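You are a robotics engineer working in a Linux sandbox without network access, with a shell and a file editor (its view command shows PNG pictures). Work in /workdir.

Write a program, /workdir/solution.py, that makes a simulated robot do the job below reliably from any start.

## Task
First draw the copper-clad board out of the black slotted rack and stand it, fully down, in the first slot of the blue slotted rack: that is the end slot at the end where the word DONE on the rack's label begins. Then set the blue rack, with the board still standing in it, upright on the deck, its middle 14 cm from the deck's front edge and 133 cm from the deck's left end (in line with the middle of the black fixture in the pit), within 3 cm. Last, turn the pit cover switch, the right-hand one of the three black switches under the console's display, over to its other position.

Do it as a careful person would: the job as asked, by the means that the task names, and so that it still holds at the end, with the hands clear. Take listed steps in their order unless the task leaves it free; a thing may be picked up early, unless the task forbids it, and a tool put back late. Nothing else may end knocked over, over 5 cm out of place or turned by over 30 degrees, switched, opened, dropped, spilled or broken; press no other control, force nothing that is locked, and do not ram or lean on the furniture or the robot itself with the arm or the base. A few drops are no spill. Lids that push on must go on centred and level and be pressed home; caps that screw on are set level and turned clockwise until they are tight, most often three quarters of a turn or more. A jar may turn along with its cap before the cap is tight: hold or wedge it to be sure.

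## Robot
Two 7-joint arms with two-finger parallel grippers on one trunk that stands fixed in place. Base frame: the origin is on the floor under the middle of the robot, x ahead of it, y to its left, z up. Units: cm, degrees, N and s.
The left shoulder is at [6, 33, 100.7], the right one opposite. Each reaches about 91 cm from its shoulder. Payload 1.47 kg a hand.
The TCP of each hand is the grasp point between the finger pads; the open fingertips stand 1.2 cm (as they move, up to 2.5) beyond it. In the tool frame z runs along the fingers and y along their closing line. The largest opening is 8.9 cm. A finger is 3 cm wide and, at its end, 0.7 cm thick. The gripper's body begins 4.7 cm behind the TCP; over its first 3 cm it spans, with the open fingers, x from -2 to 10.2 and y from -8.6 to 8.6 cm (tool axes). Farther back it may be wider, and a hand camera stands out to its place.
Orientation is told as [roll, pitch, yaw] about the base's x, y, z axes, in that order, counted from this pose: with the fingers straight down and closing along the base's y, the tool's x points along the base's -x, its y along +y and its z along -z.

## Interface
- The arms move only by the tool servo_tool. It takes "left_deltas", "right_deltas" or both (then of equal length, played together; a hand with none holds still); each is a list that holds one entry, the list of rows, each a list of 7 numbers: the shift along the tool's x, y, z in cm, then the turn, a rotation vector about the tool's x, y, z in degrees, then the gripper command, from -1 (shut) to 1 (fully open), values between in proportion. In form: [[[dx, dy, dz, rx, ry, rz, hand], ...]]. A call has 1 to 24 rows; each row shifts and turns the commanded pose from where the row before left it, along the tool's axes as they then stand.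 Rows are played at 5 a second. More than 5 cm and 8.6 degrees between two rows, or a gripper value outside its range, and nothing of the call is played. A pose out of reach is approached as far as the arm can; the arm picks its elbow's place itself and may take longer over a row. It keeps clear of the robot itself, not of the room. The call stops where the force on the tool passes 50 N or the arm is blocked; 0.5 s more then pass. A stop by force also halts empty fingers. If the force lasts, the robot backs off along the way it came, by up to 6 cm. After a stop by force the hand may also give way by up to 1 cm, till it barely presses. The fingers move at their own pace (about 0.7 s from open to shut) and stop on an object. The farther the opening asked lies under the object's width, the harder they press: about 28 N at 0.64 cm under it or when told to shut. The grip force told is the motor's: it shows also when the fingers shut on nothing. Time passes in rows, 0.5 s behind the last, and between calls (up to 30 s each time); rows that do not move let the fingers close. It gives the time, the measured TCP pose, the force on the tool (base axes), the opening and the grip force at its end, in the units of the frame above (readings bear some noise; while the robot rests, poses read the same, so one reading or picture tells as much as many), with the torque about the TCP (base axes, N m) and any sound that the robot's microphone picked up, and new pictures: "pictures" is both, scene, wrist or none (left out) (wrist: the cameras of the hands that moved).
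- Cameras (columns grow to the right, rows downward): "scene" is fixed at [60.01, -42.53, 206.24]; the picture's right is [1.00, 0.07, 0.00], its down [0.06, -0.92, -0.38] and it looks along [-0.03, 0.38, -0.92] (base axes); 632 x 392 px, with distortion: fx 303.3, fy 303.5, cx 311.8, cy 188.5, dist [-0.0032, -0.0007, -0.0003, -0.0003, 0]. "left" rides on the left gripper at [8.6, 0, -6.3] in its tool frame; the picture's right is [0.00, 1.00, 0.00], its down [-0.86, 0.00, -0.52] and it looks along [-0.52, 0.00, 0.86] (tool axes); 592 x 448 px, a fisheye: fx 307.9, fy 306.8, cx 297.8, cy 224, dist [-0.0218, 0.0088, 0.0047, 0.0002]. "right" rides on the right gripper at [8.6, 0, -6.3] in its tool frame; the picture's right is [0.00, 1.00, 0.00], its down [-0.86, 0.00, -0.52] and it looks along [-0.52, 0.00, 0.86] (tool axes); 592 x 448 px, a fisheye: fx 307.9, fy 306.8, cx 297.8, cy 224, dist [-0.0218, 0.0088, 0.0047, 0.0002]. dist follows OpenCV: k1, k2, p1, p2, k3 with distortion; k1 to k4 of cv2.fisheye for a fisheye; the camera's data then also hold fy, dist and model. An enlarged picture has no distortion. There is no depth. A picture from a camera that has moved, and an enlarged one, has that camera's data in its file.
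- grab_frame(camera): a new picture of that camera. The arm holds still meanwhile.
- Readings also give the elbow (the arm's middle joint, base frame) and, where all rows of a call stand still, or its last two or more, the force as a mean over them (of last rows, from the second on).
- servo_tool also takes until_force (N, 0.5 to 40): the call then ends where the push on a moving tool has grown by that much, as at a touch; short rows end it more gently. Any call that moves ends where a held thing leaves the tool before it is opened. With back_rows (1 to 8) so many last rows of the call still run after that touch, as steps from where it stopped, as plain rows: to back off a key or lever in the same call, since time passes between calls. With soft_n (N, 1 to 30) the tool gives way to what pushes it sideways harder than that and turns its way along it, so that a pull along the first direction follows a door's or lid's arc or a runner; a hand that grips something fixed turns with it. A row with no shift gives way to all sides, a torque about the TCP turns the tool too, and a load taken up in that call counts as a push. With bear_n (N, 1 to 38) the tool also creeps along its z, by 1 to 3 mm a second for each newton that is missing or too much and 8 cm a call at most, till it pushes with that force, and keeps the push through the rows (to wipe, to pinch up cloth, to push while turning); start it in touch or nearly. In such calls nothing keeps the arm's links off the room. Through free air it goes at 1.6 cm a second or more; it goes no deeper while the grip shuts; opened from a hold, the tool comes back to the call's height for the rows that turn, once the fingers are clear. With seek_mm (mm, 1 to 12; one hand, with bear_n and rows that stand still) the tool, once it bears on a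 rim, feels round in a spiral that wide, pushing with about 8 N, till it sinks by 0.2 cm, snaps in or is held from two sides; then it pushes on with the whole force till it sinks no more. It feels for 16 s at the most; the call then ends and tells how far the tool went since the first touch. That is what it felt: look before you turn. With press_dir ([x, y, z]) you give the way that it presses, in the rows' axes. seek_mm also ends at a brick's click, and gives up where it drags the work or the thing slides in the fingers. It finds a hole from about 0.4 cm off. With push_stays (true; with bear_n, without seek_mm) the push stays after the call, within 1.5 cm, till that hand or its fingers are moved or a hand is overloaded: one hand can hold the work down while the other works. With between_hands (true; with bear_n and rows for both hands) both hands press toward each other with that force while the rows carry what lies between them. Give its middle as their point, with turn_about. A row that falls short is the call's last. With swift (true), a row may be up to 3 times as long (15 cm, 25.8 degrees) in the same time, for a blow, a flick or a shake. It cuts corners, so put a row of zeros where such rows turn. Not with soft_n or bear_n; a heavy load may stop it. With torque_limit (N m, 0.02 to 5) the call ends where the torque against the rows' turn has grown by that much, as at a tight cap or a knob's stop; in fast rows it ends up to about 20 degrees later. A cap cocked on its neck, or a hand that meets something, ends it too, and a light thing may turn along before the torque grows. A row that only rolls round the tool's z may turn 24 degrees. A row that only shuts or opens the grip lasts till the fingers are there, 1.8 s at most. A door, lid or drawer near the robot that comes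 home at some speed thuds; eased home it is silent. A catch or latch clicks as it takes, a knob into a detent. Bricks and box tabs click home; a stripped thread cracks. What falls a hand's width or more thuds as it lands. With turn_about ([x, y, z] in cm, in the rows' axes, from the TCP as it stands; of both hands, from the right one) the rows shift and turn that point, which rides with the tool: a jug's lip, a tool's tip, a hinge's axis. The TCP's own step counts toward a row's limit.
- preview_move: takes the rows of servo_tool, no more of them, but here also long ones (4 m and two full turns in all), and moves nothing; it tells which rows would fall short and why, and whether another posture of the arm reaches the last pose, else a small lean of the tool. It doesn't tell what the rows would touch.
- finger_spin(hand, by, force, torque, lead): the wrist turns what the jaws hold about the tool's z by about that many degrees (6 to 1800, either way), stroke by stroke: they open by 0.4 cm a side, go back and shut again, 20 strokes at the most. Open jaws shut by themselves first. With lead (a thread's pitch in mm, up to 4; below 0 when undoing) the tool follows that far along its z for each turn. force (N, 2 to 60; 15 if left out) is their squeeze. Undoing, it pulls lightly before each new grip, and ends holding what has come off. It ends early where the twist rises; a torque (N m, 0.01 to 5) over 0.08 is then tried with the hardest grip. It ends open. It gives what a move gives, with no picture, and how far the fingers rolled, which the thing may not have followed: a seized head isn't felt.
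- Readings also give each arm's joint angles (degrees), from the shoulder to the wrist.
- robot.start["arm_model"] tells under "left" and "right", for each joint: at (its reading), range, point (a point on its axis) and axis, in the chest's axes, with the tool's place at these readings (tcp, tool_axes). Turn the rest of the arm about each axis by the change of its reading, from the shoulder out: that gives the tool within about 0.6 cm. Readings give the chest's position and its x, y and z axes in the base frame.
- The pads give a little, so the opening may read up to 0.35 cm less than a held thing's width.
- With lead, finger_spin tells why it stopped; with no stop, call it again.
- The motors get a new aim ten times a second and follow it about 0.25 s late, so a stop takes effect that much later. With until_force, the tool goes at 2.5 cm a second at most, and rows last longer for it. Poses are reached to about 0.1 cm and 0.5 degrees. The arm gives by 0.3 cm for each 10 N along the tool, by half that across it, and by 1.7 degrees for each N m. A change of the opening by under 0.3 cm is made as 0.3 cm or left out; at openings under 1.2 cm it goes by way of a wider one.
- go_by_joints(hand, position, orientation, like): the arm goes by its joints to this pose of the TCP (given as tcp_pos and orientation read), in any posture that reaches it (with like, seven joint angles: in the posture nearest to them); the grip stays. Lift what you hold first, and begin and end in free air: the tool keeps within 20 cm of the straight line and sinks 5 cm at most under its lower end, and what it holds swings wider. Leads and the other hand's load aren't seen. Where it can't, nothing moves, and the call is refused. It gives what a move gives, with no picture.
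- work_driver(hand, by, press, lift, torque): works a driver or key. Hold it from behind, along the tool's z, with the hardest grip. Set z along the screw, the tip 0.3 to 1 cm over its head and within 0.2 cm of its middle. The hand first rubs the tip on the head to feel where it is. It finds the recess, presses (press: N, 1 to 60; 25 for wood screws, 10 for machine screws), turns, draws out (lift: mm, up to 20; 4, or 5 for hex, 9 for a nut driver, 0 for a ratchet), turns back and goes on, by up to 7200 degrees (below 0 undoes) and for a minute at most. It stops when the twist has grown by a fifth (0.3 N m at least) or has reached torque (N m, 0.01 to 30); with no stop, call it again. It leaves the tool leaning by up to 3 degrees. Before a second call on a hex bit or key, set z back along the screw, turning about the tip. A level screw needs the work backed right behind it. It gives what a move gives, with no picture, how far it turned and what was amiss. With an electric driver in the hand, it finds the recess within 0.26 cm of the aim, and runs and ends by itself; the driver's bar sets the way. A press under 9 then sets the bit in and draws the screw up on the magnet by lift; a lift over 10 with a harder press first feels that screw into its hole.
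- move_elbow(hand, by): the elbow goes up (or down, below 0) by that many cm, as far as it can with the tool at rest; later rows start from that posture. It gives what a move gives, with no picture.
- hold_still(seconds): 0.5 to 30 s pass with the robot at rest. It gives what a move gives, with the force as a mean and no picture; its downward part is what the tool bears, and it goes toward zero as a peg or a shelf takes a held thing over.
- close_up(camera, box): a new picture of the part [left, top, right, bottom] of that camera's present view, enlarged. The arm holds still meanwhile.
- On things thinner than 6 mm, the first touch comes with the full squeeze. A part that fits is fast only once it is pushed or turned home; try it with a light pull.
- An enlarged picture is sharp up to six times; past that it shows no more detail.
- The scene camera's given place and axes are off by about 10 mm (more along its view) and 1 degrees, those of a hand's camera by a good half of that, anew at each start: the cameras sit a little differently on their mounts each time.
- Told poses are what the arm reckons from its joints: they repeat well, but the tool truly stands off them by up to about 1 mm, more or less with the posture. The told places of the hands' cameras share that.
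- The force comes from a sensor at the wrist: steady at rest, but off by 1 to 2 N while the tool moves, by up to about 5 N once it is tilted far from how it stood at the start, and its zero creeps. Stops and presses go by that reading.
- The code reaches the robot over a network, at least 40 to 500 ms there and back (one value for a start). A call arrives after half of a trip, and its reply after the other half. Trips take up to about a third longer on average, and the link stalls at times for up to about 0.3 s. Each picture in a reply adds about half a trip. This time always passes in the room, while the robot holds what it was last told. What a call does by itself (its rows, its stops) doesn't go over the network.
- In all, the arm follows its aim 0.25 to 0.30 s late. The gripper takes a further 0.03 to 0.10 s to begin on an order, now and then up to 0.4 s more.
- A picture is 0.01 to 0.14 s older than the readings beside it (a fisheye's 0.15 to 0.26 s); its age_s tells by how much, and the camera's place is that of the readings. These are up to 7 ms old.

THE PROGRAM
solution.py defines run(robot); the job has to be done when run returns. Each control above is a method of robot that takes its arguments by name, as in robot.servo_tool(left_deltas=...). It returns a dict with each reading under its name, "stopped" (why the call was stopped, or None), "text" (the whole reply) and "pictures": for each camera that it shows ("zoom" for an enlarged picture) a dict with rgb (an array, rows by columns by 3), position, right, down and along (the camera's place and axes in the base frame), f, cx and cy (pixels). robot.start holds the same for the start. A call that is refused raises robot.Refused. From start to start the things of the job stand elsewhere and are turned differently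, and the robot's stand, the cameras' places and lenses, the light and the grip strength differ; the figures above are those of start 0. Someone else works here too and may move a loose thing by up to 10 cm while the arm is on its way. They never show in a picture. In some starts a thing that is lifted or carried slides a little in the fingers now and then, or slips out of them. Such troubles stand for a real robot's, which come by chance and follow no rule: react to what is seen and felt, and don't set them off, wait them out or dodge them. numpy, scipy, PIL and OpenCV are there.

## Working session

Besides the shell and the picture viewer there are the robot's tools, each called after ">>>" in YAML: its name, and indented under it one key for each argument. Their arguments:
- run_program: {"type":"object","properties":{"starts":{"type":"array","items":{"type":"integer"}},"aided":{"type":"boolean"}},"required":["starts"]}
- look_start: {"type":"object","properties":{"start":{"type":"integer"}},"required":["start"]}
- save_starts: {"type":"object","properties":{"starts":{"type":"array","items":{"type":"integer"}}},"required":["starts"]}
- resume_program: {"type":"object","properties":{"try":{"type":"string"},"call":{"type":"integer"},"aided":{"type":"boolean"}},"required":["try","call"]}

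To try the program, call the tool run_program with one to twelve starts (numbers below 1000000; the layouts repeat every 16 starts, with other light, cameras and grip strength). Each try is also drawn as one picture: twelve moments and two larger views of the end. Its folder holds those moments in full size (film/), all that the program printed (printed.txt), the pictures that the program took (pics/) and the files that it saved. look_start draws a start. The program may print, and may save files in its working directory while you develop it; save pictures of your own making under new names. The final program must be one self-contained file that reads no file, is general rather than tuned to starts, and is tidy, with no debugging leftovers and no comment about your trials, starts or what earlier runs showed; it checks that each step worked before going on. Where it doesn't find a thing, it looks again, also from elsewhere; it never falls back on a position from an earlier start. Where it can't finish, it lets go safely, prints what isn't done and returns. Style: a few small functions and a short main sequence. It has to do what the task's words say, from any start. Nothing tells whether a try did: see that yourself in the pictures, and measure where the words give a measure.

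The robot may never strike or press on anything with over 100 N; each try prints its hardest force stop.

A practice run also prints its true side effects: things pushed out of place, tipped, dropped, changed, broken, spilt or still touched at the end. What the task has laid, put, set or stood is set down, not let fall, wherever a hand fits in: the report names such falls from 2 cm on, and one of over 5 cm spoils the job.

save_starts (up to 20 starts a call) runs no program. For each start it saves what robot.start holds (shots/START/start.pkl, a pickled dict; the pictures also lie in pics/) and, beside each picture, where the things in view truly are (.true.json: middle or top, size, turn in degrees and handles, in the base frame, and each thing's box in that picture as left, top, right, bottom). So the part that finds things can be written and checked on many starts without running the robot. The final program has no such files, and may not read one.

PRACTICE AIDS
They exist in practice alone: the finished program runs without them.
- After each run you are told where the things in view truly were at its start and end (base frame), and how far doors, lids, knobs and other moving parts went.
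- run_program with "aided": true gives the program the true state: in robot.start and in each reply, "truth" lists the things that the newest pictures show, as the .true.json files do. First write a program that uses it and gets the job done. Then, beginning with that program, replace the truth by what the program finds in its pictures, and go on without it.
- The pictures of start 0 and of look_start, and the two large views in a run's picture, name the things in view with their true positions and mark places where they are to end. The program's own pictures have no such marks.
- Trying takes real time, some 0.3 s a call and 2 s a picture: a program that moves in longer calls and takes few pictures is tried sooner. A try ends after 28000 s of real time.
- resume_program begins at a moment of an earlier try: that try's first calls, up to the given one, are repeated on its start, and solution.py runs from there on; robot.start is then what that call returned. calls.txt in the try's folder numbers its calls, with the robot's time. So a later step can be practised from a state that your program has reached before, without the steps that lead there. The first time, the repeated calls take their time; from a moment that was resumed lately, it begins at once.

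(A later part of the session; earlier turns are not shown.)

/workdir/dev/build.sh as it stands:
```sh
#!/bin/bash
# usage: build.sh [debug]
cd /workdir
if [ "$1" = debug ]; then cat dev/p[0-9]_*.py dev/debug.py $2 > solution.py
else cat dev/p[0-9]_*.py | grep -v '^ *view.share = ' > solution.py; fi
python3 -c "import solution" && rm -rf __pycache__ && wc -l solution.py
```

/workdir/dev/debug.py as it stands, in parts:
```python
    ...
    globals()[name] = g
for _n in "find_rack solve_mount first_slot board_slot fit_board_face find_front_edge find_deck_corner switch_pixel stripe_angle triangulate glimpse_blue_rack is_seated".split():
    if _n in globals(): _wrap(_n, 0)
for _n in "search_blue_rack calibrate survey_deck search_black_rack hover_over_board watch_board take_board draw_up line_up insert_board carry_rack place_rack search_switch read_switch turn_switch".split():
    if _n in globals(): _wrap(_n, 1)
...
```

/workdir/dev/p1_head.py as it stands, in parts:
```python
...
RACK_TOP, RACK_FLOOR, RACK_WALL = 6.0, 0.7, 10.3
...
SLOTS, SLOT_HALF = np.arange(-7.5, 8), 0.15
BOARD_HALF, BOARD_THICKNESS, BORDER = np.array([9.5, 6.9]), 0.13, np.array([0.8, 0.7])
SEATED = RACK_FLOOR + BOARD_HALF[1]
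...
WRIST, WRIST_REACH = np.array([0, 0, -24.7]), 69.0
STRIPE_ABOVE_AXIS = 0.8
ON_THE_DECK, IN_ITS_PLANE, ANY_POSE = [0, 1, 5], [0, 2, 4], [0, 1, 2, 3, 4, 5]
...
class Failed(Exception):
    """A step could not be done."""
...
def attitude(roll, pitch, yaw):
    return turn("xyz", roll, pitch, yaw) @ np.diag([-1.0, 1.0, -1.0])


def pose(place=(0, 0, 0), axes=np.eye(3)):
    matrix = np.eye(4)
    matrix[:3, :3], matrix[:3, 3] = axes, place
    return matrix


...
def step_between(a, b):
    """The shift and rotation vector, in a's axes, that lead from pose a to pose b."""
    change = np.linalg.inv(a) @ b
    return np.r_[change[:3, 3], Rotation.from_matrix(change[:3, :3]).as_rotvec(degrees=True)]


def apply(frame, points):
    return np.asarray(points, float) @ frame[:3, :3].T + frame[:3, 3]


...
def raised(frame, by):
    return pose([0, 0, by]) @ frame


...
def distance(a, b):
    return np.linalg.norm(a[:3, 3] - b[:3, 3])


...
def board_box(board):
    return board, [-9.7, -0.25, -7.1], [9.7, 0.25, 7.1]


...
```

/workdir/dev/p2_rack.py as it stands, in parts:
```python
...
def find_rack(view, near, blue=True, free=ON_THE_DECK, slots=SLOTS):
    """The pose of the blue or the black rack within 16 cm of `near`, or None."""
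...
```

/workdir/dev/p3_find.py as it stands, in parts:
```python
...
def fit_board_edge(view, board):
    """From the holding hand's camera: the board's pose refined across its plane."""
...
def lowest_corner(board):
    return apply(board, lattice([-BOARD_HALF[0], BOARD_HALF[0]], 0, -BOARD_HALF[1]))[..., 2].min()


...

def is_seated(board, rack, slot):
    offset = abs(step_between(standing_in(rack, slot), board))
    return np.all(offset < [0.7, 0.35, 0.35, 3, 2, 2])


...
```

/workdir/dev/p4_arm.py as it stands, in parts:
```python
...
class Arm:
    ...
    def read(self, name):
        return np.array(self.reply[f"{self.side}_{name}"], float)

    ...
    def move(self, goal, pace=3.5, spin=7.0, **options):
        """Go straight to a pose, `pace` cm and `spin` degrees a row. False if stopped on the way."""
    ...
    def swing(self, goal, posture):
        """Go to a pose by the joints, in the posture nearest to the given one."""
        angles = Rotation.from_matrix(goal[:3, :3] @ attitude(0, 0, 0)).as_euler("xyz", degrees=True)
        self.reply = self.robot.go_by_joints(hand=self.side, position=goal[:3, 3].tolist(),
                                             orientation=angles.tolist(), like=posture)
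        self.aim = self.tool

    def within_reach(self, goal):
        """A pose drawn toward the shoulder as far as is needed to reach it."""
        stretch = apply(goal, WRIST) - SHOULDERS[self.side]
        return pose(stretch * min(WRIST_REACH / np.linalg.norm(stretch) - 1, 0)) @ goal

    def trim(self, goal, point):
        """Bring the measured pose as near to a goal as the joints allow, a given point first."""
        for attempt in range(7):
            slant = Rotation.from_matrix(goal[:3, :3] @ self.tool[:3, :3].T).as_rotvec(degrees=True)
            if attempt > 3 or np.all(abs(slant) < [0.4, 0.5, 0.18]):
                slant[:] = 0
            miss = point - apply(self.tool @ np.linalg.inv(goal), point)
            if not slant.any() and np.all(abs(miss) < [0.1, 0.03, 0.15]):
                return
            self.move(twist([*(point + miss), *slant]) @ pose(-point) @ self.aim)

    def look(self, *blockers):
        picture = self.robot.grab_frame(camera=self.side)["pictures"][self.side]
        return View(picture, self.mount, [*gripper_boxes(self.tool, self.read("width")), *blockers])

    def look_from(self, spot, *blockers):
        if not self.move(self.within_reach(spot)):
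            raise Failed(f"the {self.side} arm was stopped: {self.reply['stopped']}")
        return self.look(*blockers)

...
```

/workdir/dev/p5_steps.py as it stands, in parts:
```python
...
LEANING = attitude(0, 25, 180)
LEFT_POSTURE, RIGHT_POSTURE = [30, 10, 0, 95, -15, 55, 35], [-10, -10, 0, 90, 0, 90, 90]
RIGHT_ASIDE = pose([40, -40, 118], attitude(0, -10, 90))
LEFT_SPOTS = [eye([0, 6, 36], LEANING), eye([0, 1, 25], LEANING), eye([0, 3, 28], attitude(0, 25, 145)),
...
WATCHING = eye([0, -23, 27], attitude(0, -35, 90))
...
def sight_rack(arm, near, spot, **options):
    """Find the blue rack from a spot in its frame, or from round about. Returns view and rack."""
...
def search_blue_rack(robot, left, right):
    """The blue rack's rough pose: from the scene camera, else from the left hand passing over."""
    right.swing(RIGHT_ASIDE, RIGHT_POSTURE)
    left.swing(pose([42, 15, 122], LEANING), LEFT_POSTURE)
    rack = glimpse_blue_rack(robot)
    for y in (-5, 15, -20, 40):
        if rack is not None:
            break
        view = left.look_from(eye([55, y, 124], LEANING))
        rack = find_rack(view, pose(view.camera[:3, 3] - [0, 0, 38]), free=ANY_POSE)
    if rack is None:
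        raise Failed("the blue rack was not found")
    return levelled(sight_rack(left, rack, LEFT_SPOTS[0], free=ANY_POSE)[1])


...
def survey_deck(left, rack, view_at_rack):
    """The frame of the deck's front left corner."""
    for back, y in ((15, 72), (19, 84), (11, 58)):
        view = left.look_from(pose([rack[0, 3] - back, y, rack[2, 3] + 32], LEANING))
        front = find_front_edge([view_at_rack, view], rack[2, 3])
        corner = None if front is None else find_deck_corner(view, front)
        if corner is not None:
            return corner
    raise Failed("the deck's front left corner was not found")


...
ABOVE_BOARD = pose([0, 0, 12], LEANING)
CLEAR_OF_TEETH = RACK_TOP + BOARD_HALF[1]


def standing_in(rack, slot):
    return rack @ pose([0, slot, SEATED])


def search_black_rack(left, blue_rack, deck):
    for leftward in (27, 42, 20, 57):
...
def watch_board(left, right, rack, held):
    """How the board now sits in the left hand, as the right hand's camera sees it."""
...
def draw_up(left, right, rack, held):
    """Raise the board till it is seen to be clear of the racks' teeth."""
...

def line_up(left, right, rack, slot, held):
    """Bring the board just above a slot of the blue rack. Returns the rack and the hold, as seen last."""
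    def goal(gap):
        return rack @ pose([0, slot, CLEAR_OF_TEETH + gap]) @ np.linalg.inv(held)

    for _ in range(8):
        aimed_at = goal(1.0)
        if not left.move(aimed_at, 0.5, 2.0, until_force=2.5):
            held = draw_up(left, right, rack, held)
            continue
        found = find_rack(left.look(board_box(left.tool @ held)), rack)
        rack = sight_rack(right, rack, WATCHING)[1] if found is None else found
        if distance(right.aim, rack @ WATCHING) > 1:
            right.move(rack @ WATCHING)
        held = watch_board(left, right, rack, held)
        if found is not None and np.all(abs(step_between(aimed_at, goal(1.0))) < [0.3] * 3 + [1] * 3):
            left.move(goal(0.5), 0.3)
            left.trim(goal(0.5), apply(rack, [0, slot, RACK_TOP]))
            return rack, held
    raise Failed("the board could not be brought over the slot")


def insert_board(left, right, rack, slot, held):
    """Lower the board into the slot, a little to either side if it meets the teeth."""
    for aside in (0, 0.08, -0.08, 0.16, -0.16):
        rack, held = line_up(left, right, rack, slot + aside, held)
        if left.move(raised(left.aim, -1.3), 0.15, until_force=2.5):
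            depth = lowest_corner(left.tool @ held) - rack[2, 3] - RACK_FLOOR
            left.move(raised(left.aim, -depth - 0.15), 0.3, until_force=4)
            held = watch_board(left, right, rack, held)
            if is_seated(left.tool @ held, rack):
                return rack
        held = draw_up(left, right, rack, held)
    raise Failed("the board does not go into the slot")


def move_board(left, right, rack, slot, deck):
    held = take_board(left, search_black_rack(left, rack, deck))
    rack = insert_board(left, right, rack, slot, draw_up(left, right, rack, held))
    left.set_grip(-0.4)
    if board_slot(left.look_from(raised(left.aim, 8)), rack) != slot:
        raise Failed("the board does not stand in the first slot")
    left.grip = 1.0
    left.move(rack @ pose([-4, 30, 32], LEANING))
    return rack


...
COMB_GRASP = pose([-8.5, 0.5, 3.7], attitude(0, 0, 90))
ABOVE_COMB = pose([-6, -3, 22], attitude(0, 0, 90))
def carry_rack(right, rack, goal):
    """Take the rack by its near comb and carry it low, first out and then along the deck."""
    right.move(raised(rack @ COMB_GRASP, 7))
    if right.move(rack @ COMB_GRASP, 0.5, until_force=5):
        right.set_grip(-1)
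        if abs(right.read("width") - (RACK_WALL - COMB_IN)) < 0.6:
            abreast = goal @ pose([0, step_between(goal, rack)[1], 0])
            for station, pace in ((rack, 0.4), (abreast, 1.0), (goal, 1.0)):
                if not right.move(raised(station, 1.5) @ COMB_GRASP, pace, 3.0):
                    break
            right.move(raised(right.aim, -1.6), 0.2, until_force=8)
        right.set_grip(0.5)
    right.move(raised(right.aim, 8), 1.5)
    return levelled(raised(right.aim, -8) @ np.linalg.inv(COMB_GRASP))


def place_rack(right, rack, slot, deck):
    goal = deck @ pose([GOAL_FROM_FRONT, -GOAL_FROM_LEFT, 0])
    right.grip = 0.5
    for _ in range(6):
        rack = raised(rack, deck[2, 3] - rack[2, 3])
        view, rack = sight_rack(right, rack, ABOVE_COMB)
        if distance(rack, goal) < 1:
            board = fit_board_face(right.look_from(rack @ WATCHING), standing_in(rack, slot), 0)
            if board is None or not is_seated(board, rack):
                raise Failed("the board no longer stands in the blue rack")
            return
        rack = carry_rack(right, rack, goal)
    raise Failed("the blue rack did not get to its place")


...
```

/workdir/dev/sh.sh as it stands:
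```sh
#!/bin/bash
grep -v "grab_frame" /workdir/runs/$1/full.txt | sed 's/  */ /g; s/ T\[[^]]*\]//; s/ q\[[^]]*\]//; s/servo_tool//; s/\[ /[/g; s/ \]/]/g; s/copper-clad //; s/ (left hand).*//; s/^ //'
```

```bash
cd /workdir && python3 - <<'E'
def sub(s,a,b,n=1):
    assert a in s,a
    return s.replace(a,b)
s=open('dev/p5_steps.py').read()
s=sub(s,'''def standing_in(rack, slot):
    return rack @ pose([0, slot, SEATED])


''','')
a=s.index("def line_up"); b=s.index("def move_board")
s=s[:a]+'''def inspect(left, right, rack, held):
    """The blue rack and the hold on the board, as both hands' cameras see them now."""
    view = left.look(board_box(left.tool @ held))
    found = find_rack(view, rack)
    rack = sight_rack(right, rack, WATCHING)[1] if found is None else found
    held = np.linalg.inv(left.tool) @ fit_board_edge(view, left.tool @ held)
    if 1 < distance(right.aim, rack @ WATCHING) and distance(left.aim, rack @ WATCHING) > 19:
        right.move(rack @ WATCHING)
    return rack, watch_board(left, right, rack, held)


def over_slot(rack, slot, gap, held):
    """The tool pose that holds the board's foot a gap above a slot's mouth."""
    return rack @ pose([0, slot, RACK_TOP + gap + BOARD_HALF[1]]) @ np.linalg.inv(held)


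def line_up(left, right, rack, slot, held):
    """Bring the board above a slot of the blue rack. Returns the rack and the hold, as seen last."""
    for _ in range(8):
        aimed_at = over_slot(rack, slot, 1.0, held)
        if not left.move(aimed_at, 0.5, 2.0, until_force=2.5):
            held = draw_up(left, right, rack, held)
            continue
        rack, held = inspect(left, right, rack, held)
        if np.all(abs(step_between(aimed_at, over_slot(rack, slot, 1.0, held))) < [0.5] * 3 + [1.2] * 3):
            return rack, held
    raise Failed("the board could not be brought over the slot")


def feel_for_slot(left, rack, slot, held):
    """Dip the board's foot at the slot, and a little to either side, till it meets no tooth."""
    for aside in (0, 0.07, -0.07, 0.14, -0.14, 0.21, -0.21):
        left.trim(over_slot(rack, slot + aside, 0.6, held), apply(rack, [0, slot + aside, RACK_TOP]))
        if left.move(raised(left.aim, -1.4), 0.12, until_force=2.5):
            return True
        left.move(raised(left.aim, 0.6), 0.3)
    return False


def insert_board(left, right, rack, slot, held):
    """Lower the board in the slot till it is seen to stand on the rack's floor. Returns the rack."""
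    for _ in range(4):
        rack, held = line_up(left, right, rack, slot, draw_up(left, right, rack, held))
        if feel_for_slot(left, rack, slot, held):
            depth = lowest_corner(left.tool @ held) - rack[2, 3] - RACK_FLOOR
            left.move(raised(left.aim, -depth - 0.2), 0.3, until_force=4)
            rack, held = inspect(left, right, rack, held)
            if is_seated(left.tool @ held, rack, slot):
                return rack
    raise Failed("the board does not go into the slot")


'''+s[b:]
s=sub(s,"CLEAR_OF_TEETH = RACK_TOP + BOARD_HALF[1]\n","")
s=sub(s,"insert_board(left, right, rack, slot, draw_up(left, right, rack, held))","insert_board(left, right, rack, slot, held)")
s=sub(s,"view, rack = sight_rack(right, rack, ABOVE_COMB)","_, rack = sight_rack(right, rack, ABOVE_COMB, slots=SLOTS[SLOTS != slot])")
s=sub(s,"is_seated(board, rack):","is_seated(board, rack, slot):")
s=sub(s,'''        view = left.look_from(pose([rack[0, 3] - back, y, rack[2, 3] + 32], LEANING))
''','''        left.swing(left.within_reach(pose([rack[0, 3] - back, y, rack[2, 3] + 32], LEANING)), LEFT_POSTURE)
        view = left.look_from(left.aim)
''')
s=sub(s,'''        if corner is not None:
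            return corner''','''        if corner is not None:
            left.swing(LEFT_READY, LEFT_POSTURE)
            return corner''')
s=sub(s,"left.swing(pose([42, 15, 122], LEANING), LEFT_POSTURE)","left.swing(LEFT_READY, LEFT_POSTURE)")
s=sub(s,"RIGHT_ASIDE = pose([40, -40, 118], attitude(0, -10, 90))","LEFT_READY, RIGHT_READY = pose([42, 15, 122], LEANING), pose([40, -40, 118], attitude(0, -10, 90))")
s=sub(s,"RIGHT_ASIDE","RIGHT_READY")
open('dev/p5_steps.py','w').write(s)
s=open('dev/debug.py').read()
s=sub(s,'"find_rack solve_mount','"fit_board_edge find_rack solve_mount')
s=sub(s,'"search_blue_rack calibrate','"feel_for_slot search_blue_rack calibrate')
open('dev/debug.py','w').write(s)
E
dev/build.sh debug
```

```text
966 solution.py
```

>>> run_program:
  starts: [0,10,12]
  aided: true

```text
start 0: the program ran to its end; ended at 221 s after 106 calls; force stops 0; side effects: none; picture: runs/011_start0/film.png
truly, at the start (base frame, cm): copper-clad board middle [65.0, 23.6, 93.7], turned -90.0 degrees; first slot of the done rack top [60.5, 0.2, 86.7], turned -90.0 degrees; done rack middle [60.5, -7.3, 89.0], turned -90.0 degrees; front deck top [55.0, -30.0, 86.0], turned -90.0 degrees; first cover switch middle [90.7, 5.0, 105.0], turned to 0.0 degrees (shut 0.0, open 60.0); first supply cupboard latch middle [44.3, -5.0, 79.1], turned to 0.0 degrees (shut 0.0, open 90.0)
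truly, at the end (base frame, cm): copper-clad board middle [55.9, -25.6, 93.7], turned 90.0 degrees; first slot of the done rack top [55.6, -25.4, 86.7], turned -90.0 degrees; done rack middle [55.6, -32.9, 89.0], turned -90.0 degrees; front deck top [55.0, -30.0, 86.0], turned -90.0 degrees; first cover switch middle [90.7, 5.0, 105.0], turned to 60.0 degrees (shut 0.0, open 60.0); first stop button middle [90.0, 4.5, 95.2], slid to 0.0 (shut 0.0, open 0.5); first vacuum switch middle [90.7, 15.0, 105.0], turned to 0.0 degrees (shut 0.0, open 60.0); first reset button middle [91.2, 11.0, 95.2], slid to -0.0 (shut 0.0, open 0.4); first start button middle [91.2, 17.0, 95.2], slid to -0.0 (shut 0.0, open 0.4); waiting rack middle [65.0, 16.0, 89.0], turned -90.0 degrees; first pattern switch middle [90.7, 25.0, 105.0], turned to 0.0 degrees (shut 0.0, open 60.0); first mains switch middle [90.7, 25.0, 95.2], turned to 90.0 degrees (shut 0.0, open 90.0); first pit shutter middle [82.0, -29.6, 85.7], slid to 19.98 (shut 20.0, open 0.0); first hood door middle [95.0, -32.6, 105.5], turned to 0.0 degrees (shut 0.0, open 110.0); first chuck fixture middle [82.2, -33.3, 77.8], slid to 0.0 (shut 0.0, open 32.3)
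truly, parts that move: first cover switch turns from 0 (shut) to 60 (open) degrees: 0 at the start, 0 to 60 on the way, 60 at the end; first supply cupboard latch turns from 0 (shut) to 90 (open) degrees: 0 at the start, 0 to 0 on the way, 0 at the end; first filter cupboard latch turns from 0 (shut) to 90 (open) degrees: 0 at the start, 0 to 0 on the way, 0 at the end; first stop button slides from 0 (shut) to 5 (open) mm: 0 at the start, 0 to 0 on the way, 0 at the end; first vacuum switch turns from 0 (shut) to 60 (open) degrees: 0 at the start, 0 to 0 on the way, 0 at the end; first reset button slides from 0 (shut) to 4 (open) mm: -0 at the start, -0 to -0 on the way, -0 at the end; first pattern switch turns from 0 (shut) to 60 (open) degrees: 0 at the start, 0 to 0 on the way, 0 at the end; first mains switch turns from 0 (shut) to 90 (open) degrees: 90 at the start, 90 to 90 on the way, 90 at the end
The job is done.
{'n': 106, 'solve_mount': 2, 'line_up': 1, 'draw_up': 1, 'carry_rack': 2, 'read_switch': 2} 35

start 10: the program ran to its end; ended at 177 s after 89 calls; force stops 0; side effects: none; picture: runs/011_start10/film.png
truly, at the start (base frame, cm): copper-clad board middle [60.0, 18.6, 93.7], turned -90.0 degrees; first slot of the done rack top [55.7, -12.2, 86.7], turned -90.0 degrees; done rack middle [55.7, -19.7, 89.0], turned -90.0 degrees; front deck top [50.0, -35.0, 86.0], turned -90.0 degrees; first cover switch middle [85.7, 0.0, 105.0], turned to 0.0 degrees (shut 0.0, open 60.0); first supply cupboard latch middle [39.3, -10.0, 79.1], turned to 0.0 degrees (shut 0.0, open 90.0)
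truly, at the end (base frame, cm): copper-clad board middle [51.0, -30.4, 93.7], turned -90.0 degrees; first slot of the done rack top [50.9, -30.5, 86.7], turned -90.0 degrees; done rack middle [51.0, -38.0, 89.0], turned -90.0 degrees; front deck top [50.0, -35.0, 86.0], turned -90.0 degrees; first cover switch middle [85.7, 0.0, 105.0], turned to 59.9 degrees (shut 0.0, open 60.0); first stop button middle [85.0, -0.5, 95.2], slid to 0.0 (shut 0.0, open 0.5); first vacuum switch middle [85.7, 10.0, 105.0], turned to 0.0 degrees (shut 0.0, open 60.0); first reset button middle [86.2, 6.0, 95.2], slid to -0.0 (shut 0.0, open 0.4); first start button middle [86.2, 12.0, 95.2], slid to -0.0 (shut 0.0, open 0.4); waiting rack middle [60.0, 11.0, 89.0], turned -90.0 degrees; first pattern switch middle [85.7, 20.0, 105.0], turned to 0.0 degrees (shut 0.0, open 60.0); first mains switch middle [85.7, 20.0, 95.2], turned to 90.0 degrees (shut 0.0, open 90.0); first pit shutter middle [77.0, -34.6, 85.7], slid to 19.98 (shut 20.0, open 0.0); first hood door middle [90.0, -37.6, 105.5], turned to 0.0 degrees (shut 0.0, open 110.0); first chuck fixture middle [77.2, -38.3, 77.8], slid to 0.0 (shut 0.0, open 32.3)
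truly, parts that move: first cover switch turns from 0 (shut) to 60 (open) degrees: 0 at the start, 0 to 59.9 on the way, 59.9 at the end; first supply cupboard latch turns from 0 (shut) to 90 (open) degrees: 0 at the start, 0 to 0 on the way, 0 at the end; first filter cupboard latch turns from 0 (shut) to 90 (open) degrees: 0 at the start, 0 to 0 on the way, 0 at the end; first stop button slides from 0 (shut) to 5 (open) mm: 0 at the start, 0 to 0 on the way, 0 at the end; first vacuum switch turns from 0 (shut) to 60 (open) degrees: 0 at the start, 0 to 0 on the way, 0 at the end; first reset button slides from 0 (shut) to 4 (open) mm: -0 at the start, -0 to -0 on the way, -0 at the end; first chuck fixture slides from 0 (shut) to 323 (open) mm: 0 at the start, 0 to 0 on the way, 0 at the end; first hood door turns from 0 (shut) to 110 (open) degrees: 0 at the start, 0 to 0 on the way, 0 at the end
The job is done.
{'n': 89, 'solve_mount': 2, 'line_up': 1, 'draw_up': 1, 'carry_rack': 1, 'read_switch': 2} 34

start 12: the program ran to its end; ended at 184 s after 89 calls; force stops 0; side effects: none; picture: runs/011_start12/film.png
truly, at the start (base frame, cm): copper-clad board middle [55.0, 28.6, 93.7], turned -90.0 degrees; first slot of the done rack top [51.9, 6.2, 86.7], turned -90.0 degrees; done rack middle [51.9, -1.3, 89.0], turned -90.0 degrees; front deck top [45.0, -25.0, 86.0], turned -90.0 degrees; first cover switch middle [80.7, 10.0, 105.0], turned to 0.0 degrees (shut 0.0, open 60.0); first supply cupboard latch middle [34.3, 0.0, 79.1], turned to 0.0 degrees (shut 0.0, open 90.0)
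truly, at the end (base frame, cm): copper-clad board middle [45.9, -20.7, 93.7], turned 90.0 degrees; first slot of the done rack top [45.9, -20.6, 86.7], turned -90.0 degrees; done rack middle [45.9, -28.1, 89.0], turned -90.0 degrees; front deck top [45.0, -25.0, 86.0], turned -90.0 degrees; first cover switch middle [80.7, 10.0, 105.0], turned to 60.0 degrees (shut 0.0, open 60.0); first stop button middle [80.0, 9.5, 95.2], slid to 0.0 (shut 0.0, open 0.5); first vacuum switch middle [80.7, 20.0, 105.0], turned to 0.0 degrees (shut 0.0, open 60.0); first reset button middle [81.2, 16.0, 95.2], slid to -0.0 (shut 0.0, open 0.4); first start button middle [81.2, 22.0, 95.2], slid to -0.0 (shut 0.0, open 0.4); waiting rack middle [55.0, 21.0, 89.0], turned -90.0 degrees; first pattern switch middle [80.7, 30.0, 105.0], turned to 0.0 degrees (shut 0.0, open 60.0); first mains switch middle [80.7, 30.0, 95.2], turned to 90.0 degrees (shut 0.0, open 90.0); first pit shutter middle [72.0, -24.6, 85.7], slid to 19.98 (shut 20.0, open 0.0); first hood door middle [85.0, -27.6, 105.5], turned to 0.0 degrees (shut 0.0, open 110.0); first chuck fixture middle [72.2, -28.3, 77.8], slid to 0.0 (shut 0.0, open 32.3)
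truly, parts that move: first cover switch turns from 0 (shut) to 60 (open) degrees: 0 at the start, 0 to 60 on the way, 60 at the end; first supply cupboard latch turns from 0 (shut) to 90 (open) degrees: 0 at the start, 0 to 0 on the way, 0 at the end; first filter cupboard latch turns from 0 (shut) to 90 (open) degrees: 0 at the start, 0 to 0 on the way, 0 at the end; first vacuum switch turns from 0 (shut) to 60 (open) degrees: 0 at the start, 0 to 0 on the way, 0 at the end; first pattern switch turns from 0 (shut) to 60 (open) degrees: 0 at the start, 0 to 0 on the way, 0 at the end; first stop button slides from 0 (shut) to 5 (open) mm: 0 at the start, 0 to 0 on the way, 0 at the end; first reset button slides from 0 (shut) to 4 (open) mm: -0 at the start, -0 to -0 on the way, -0 at the end; first start button slides from 0 (shut) to 4 (open) mm: -0 at the start, -0 to -0 on the way, -0 at the end
The job is done.
{'n': 89, 'solve_mount': 2, 'line_up': 1, 'draw_up': 1, 'carry_rack': 1, 'read_switch': 2} 34
```

```bash
cd /workdir; dev/sh.sh 011_start0 | sed -n '/> feel_for_slot/,$p' | grep -v "^>\|close_up\|= watch" | cut -c1-125; for s in 10 12; do dev/sh.sh 011_start$s | grep "STOP\|= read_switch\|triang\|stripe_angle\|click\|fit_board_edge" | cut -c1-140; done
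```

```text
#43  left t=102.7 [60.36 0.08 103.5] [0.4 24.7 180.] F[0.5 0.3 -1.6] w0.13 
TRUE board [60.5 0.2 99.5 4.5 0.]
#44  left t=104.1 [60.36 0.08 103.5] [0.4 24.7 180.] F[0.6 0.4 -1.8] w0.13 
#45  left t=105.5 [60.27 -0.03 103.49] [0.4 24.7 180.] F[0.3 0.4 -1.8] w0.13 
TRUE board [60.4 0.1 99.5 4.5 0.]
#46  left t=106.9 [60.27 0.07 103.5] [0.4 24.7 180.] F[0.6 0.2 -1.7] w0.13 
TRUE board [60.4 0.2 99.5 4.5 0.]
#47  left t=108.3 [60.39 0.08 103.46] [0.4 24.7 180.] F[0.3 0.2 -1.5] w0.13 
TRUE board [60.6 0.2 99.4 4.5 0.]
#48  left t=109.7 [60.3 -0.03 103.53] [0.4 24.7 180.] F[0.4 0.3 -1.6] w0.13 
TRUE board [60.5 0.1 99.5 4.5 0.]
#49  left t=111.1 [60.31 0.08 103.48] [0.4 24.7 180.] F[0.3 0.4 -1.5] w0.13 
TRUE board [60.5 0.2 99.5 4.5 0.]
#50  left t=114.7 [60.32 0.08 101.99] [0.4 24.7 180.] F[0.6 0.2 -1.5] w0.13 2.5
TRUE board [60.5 0.2 98. 4.5 0.]
= feel_for_slot -> True 
#51  left t=119.0 [60.35 0.02 97.7] [0.4 24.7 179.9] F[0.7 0.5 0.4] w0.13 4 STOP stopped in row 18
TRUE board [60.5 0.2 93.7 4.5 0.]
= find_rack V18 -> P[60.55 -7.5 85.97 0. 0. 0.51] 0.938
= fit_board_edge V18 -> P[60.57 0.01 93.68 -0.36 0.07 0.55] (1.000, [-0.02 0.09])
= fit_board_face V19 -> P[60.54 0.01 93.65 -0.36 -0.1 0.55] (0.179, 0.797)
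= is_seated -> True 
= insert_board -> P[60.55 -7.5 85.97 0. 0. 0.51] 
#54  left t=123.6 [60.35 0.02 97.7] [0.4 24.7 179.9] F[0.3 0.4 0.] w2.68 
TRUE board [60.5 0.3 93.7 4.45 0.]
#55  left t=125.4 [60.36 -0.02 105.69] [0.4 24.7 180.] F[0.5 0.2 -0.4] w2.68 
= board_slot V20 -> 7.500 (0.981, 7.800, 0.388)
#57  left t=128.6 [56.28 22.46 117.94] [-0.1 25.2 -179.4] F[0.6 0.4 -0.4] w8.84 
#58  right t=131.0 [54.54 -10.44 107.95] [0. -0.1 90.6] F[-0.2 0.3 -0.1] w6.68 
= find_rack V21 -> P[60.49 -7.43 85.97 0. 0. -0.21] 0.969
#60  right t=134.9 [51.98 -6.81 96.72] [0.2 -0.1 90.1] F[-0.1 0.3 -0.1] w6.68 
#61  right t=139.1 [51.92 -6.77 89.69] [0.2 -0.1 90.1] F[-0.3 0.4 0.1] w6.68 5
#62  right t=140.6 [51.93 -6.78 89.7] [0.3 -0.1 89.8] F[-1.5 -0.2 0.3] w3.47 
#63  right t=142.6 [51.89 -6.8 91.15] [0.4 0. 89.8] F[-0.2 0.2 -6.8] w3.47 
TRUE board [60.5 0.2 95. 4.45 0.]
TRUE done rack [60.4 -7.4 90.3 0.05 -9.]
#64  right t=144.8 [46.87 -6.78 91.11] [0. 0. 89.8] F[-0.1 0.4 -6.7] w3.47 
TRUE board [55.5 0.3 95. 4.4 0.]
TRUE done rack [55.4 -7.4 90.3 0.05 -9.]
#65  right t=150.4 [46.92 -30.26 91.26] [0. -0.3 90.1] F[0.1 2.7 5.6] w3.47 
TRUE board [55.7 -22.3 93.7 4.6 0.]
TRUE done rack [55.5 -29.7 89. 0. -9.]
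#66  right t=152.0 [46.9 -32.23 91.27] [0. -0.2 90.1] F[1. 2.5 4.7] w3.47 
TRUE board [55.7 -24.3 93.7 4.6 0.]
TRUE done rack [55.5 -31.6 89. 0. -9.]
#67  right t=153.2 [46.86 -32.27 91.26] [0. -0.2 90.2] F[-1.2 1. 1.2] w3.47 8 STOP stopped in row 3 (right hand): the force o
TRUE done rack [55.4 -31.7 89. 0. -9.]
#68  right t=154.6 [46.96 -32.25 91.27] [0. -0.2 90.2] F[-0.2 0.3 0.] w6.68 
#69  right t=157.0 [46.92 -32.25 99.22] [0. -0.2 90.2] F[-0.2 0.3 -0.2] w6.68 
= carry_rack -> P[55.36 -32.73 87.56 0. 0. 0.2] 
#70  right t=158.8 [49.38 -35.79 107.92] [0. -0.2 90.2] F[-0.2 0.3 0.] w6.68 
= find_rack V22 -> P[55.36 -31.69 85.97 0. 0. 0.14] 0.975
#72  right t=162.6 [46.89 -31.22 96.69] [0.2 -0.1 89.7] F[0. 0.3 0.] w6.68 
#73  right t=166.8 [46.97 -31.2 89.64] [0.2 -0.1 89.7] F[-0.2 0.1 0.] w6.68 5
#74  right t=168.4 [46.95 -31.2 89.65] [0.2 -0.2 89.9] F[-0.4 -0.1 -0.1] w3.53 
TRUE board [55.8 -24.3 93.7 4.6 0.]
TRUE done rack [55.5 -31.7 89. 0. -9.]
#75  right t=170.4 [46.88 -31.2 91.09] [0.2 0.2 89.8] F[-0.2 0.3 -6.7] w3.47 
TRUE board [55.8 -24.3 94.9 4.55 0.]
TRUE done rack [55.5 -31.7 90.3 0.05 -9.]
#76  right t=171.7 [46.96 -31.17 91.07] [0.2 0.2 89.8] F[-0.2 0.3 -6.8] w3.47 
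TRUE board [55.9 -24.3 94.9 4.55 0.]
#77  right t=173.3 [46.94 -32.5 91.1] [0.2 0.2 89.8] F[-0.2 0.5 -6.6] w3.47 
TRUE board [55.9 -25.3 94.9 4.45 0.]
TRUE done rack [55.5 -33. 90.3 0.05 -9.]
#78  right t=176.1 [47. -32.43 89.67] [-0.6 -0.1 89.8] F[-0.3 -0.4 -3.] w3.47 8
TRUE board [55.9 -25.6 93.7 4.6 0.]
TRUE done rack [55.6 -32.9 89. 0. -9.]
#79  right t=177.9 [47. -32.44 89.56] [-0.1 -0.1 89.7] F[-0.1 0.2 0.] w6.68 
#80  right t=180.3 [47. -32.46 97.55] [-0.1 -0.1 89.7] F[-0.2 0.2 0.] w6.68 
= carry_rack -> P[55.44 -32.97 85.87 0. 0. -0.1] 
#81  right t=182.2 [49.42 -36.01 107.94] [-0.1 -0.1 89.7] F[0. 0.3 0.] w6.68 
= find_rack V23 -> P[55.53 -33.01 85.97 0. 0. -0.4] 0.975
#83  right t=186.8 [55.44 -45.39 112.73] [0.1 -35. 89.2] F[-0.2 0.3 -0.2] w6.68 
= fit_board_face V24 -> P[55.93 -25.51 93.55 0. -0.04 -0.4] (0.206, 0.703)
= is_seated -> True 
= place_rack -> None 
#85  left t=190.1 [61.52 17.94 115.99] [-0.4 73.1 179.6] F[1.1 0.5 0.1] w8.84 
= switch_pixel -> [398.89 144.74] 
#87  left t=192.9 [61.53 5.97 115.93] [-0.1 73.2 179.9] F[1.5 0.9 -0.2] w8.84 
= switch_pixel -> [309.11 140.44] 
= triangulate -> ([91.38 4.63 104.71], 0.056) 
= search_switch -> P[91.38 4.63 104.71 0. 0. -0.1] 
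#89  left t=196.2 [78.41 11.71 107.65] [0. 73.1 -180.] F[1.4 0.8 -0.2] w8.84 
#92  left t=199.0 [78.43 0.69 105.66] [0.2 73.2 -179.8] F[1.2 0.9 0.1] w8.84 
= triangulate -> ([89.07 5.27 105.91], 0.035) 
= stripe_angle -> -30.623 
= stripe_angle -> -30.735 
= read_switch -> (P[89.07 4.86 105.22 0. 0. -0.1], -30.679) 
#95  left t=202.0 [83.12 4.99 105.21] [64. 55.4 -120.5] F[0.9 0.7 0.1] w3.11 
#96  left t=205.6 [87.92 4.92 105.25] [64. 55.4 -120.5] F[0.9 0.6 0.] w3.11 6
#97  left t=207.2 [87.92 4.92 105.25] [63.6 56.1 -121.1] F[1.6 0.3 0.2] w0.85 
#98  left t=211.5 [87.92 4.74 105.27] [-63.7 55.8 120.7] F[2.5 -2.2 -0.1] w0.85 heard: click
TRUE first cover switch [92. 5. 105. 6.]
#99  left t=213.3 [87.92 4.74 105.27] [-63.7 55.9 120.7] F[1.4 0.9 -0.1] w3.11 
#100  left t=215.5 [80.86 4.97 105.3] [-64.3 55.5 120.5] F[1.5 1. -0.6] w3.11 
#101  left t=217.7 [78.36 11.72 107.75] [-0.2 73.3 179.8] F[0.8 0.7 -0.1] w8.87 
#104  left t=220.5 [78.37 0.67 105.76] [-0.2 73.4 179.8] F[1. 0.9 -0.2] w8.87 
= triangulate -> ([89.04 4.27 105.94], 0.047) 
= stripe_angle -> 29.435 
= stripe_angle -> 29.295 
= read_switch -> (P[89.04 4.66 105.25 0. 0. -0.1], 29.365) 
= turn_switch -> None 
= fit_board_edge V16 -> P[55.18 -11.89 99.87 0.09 0. -0.05] (1.000, [0.03 0.4])
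#46  left t=105.1 [55.64 -12.24 97.86] [-0.1 25.1 180.] F[1.3 0.4 0.5] w0.14 4 STOP stopped in row 18
= fit_board_edge V18 -> P[55.76 -12.23 93.72 0.09 0.03 0.47] (1.000, [-0.03 0.03])
#61  right t=136.7 [42.3 -37.51 89.9] [-0.6 -0.4 90.6] F[-0.8 0.4 -3.8] w3.47 8 STOP stopped in row 10 (right hand): the force on the tool c
= triangulate -> ([86.55 -0.11 104.62], 0.004) 
= triangulate -> ([84.06 0.51 105.77], 0.025) 
= stripe_angle -> -30.314 
= stripe_angle -> -30.366 
= read_switch -> (P[84.06 0.11 105.08 0. 0. 0.3], -30.340) 
#81  left t=168.4 [82.8 -0.09 105.16] [-63.4 56. 121.5] F[5.3 -3.4 2.4] w0.85 heard: click
= triangulate -> ([84.09 -0.49 105.76], 0.012) 
= stripe_angle -> 29.909 
= stripe_angle -> 29.491 
= read_switch -> (P[84.08 -0.09 105.07 0. 0. 0.3], 29.700) 
= fit_board_edge V16 -> P[51.73 6.28 99.85 0.18 0.27 0.79] (1.000, [-0.06 0.51])
#45  left t=104.3 [51.84 6.22 97.82] [0. 24.9 179.9] F[0.4 -0.3 -0.1] w0.12 4 STOP stopped in row 17
= fit_board_edge V18 -> P[51.93 6.16 93.87 -0. -0.07 0.31] (1.000, [0. -0.09])
= triangulate -> ([81.39 10.02 104.66], 0.024) 
= triangulate -> ([78.96 10.5 105.87], 0.036) 
= stripe_angle -> -30.285 
= stripe_angle -> -30.383 
= read_switch -> (P[78.96 10.1 105.17 0. 0. 0.2], -30.334) 
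#81  left t=174.7 [77.73 9.92 105.18] [-63.1 55.8 121.4] F[0. -3.9 -1.2] w0.86 heard: click
= triangulate -> ([78.95 9.52 105.89], 0.039) 
= stripe_angle -> 29.985 
= stripe_angle -> 29.779 
= read_switch -> (P[78.95 9.92 105.19 0. 0. 0.2], 29.882) 
```

View /workdir/runs/011_start0/film.png

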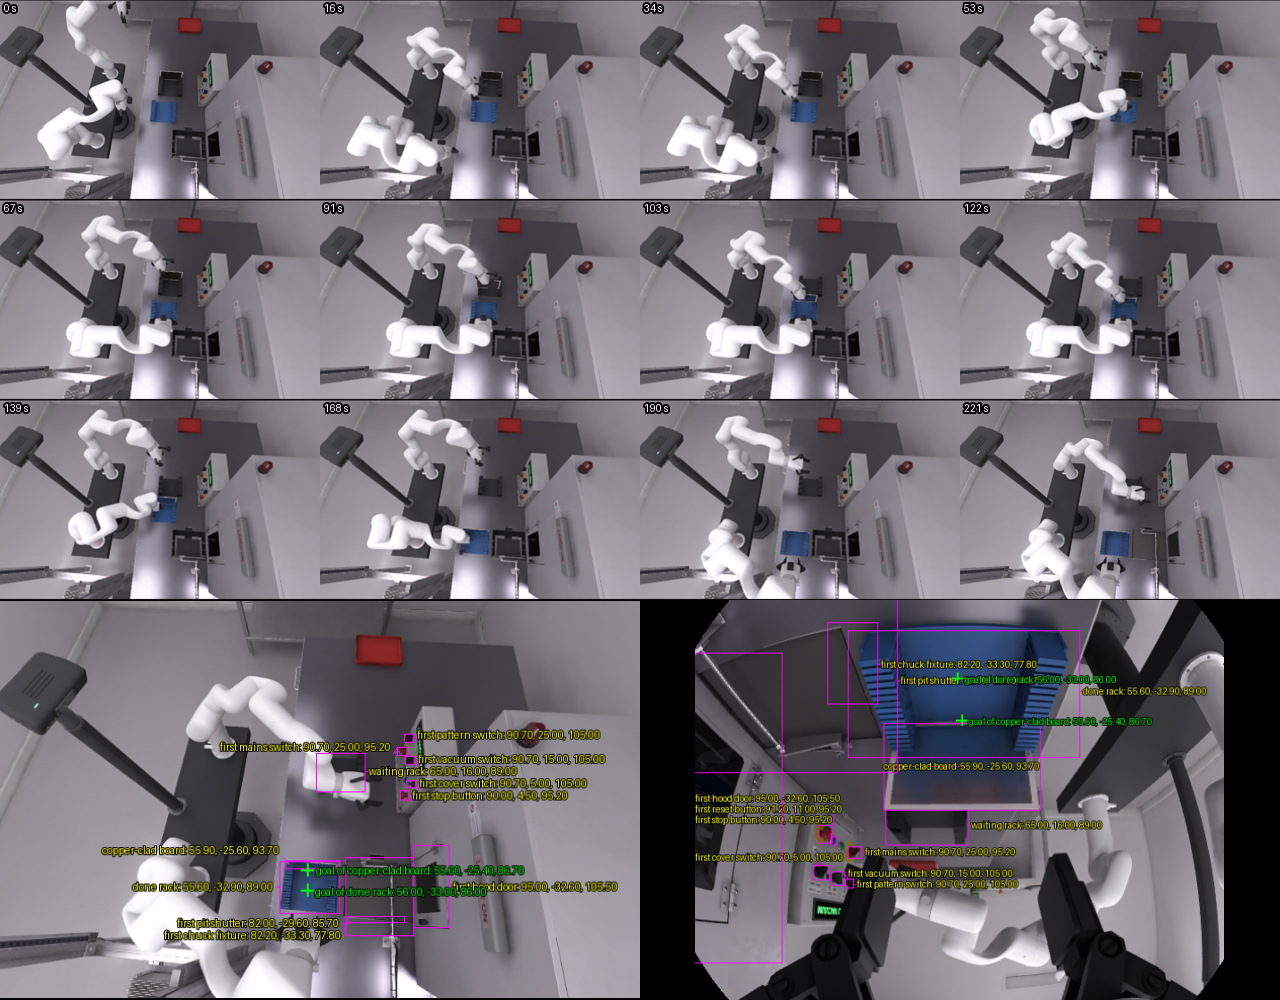

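```bash
cd /workdir && python3 - <<'E'
def sub(s,a,b,n=1):
    assert a in s,a
    return s.replace(a,b)
s=open('dev/p5_steps.py').read()
s=sub(s,'''            abreast = goal @ pose([0, step_between(goal, rack)[1], 0])
            for station, pace in ((rack, 0.4), (abreast, 1.0), (goal, 1.0)):
                if not right.move(raised(station, 1.5) @ COMB_GRASP, pace, 3.0):
                    break
''','''            right.move(raised(right.aim, 1.5), 0.4)
            for station in (goal @ pose([0, step_between(goal, rack)[1], 0]), goal):
                if not right.move(raised(station, 1.5) @ COMB_GRASP, 0.5, 3.0, until_force=4):
                    break
''')
open('dev/p5_steps.py','w').write(s)
s=open('dev/p4_arm.py').read()
s=sub(s,"[0.1, 0.03, 0.15]","[0.12, 0.04, 0.15]").replace("range(7)","range(6)").replace("attempt > 3","attempt > 3")
open('dev/p4_arm.py','w').write(s)
E
sed -i 's/^STRIPE_ABOVE_AXIS = 0.8/STRIPE_ABOVE_AXIS = 1.0/' dev/p1_head.py; dev/build.sh debug
```

```text
966 solution.py
```

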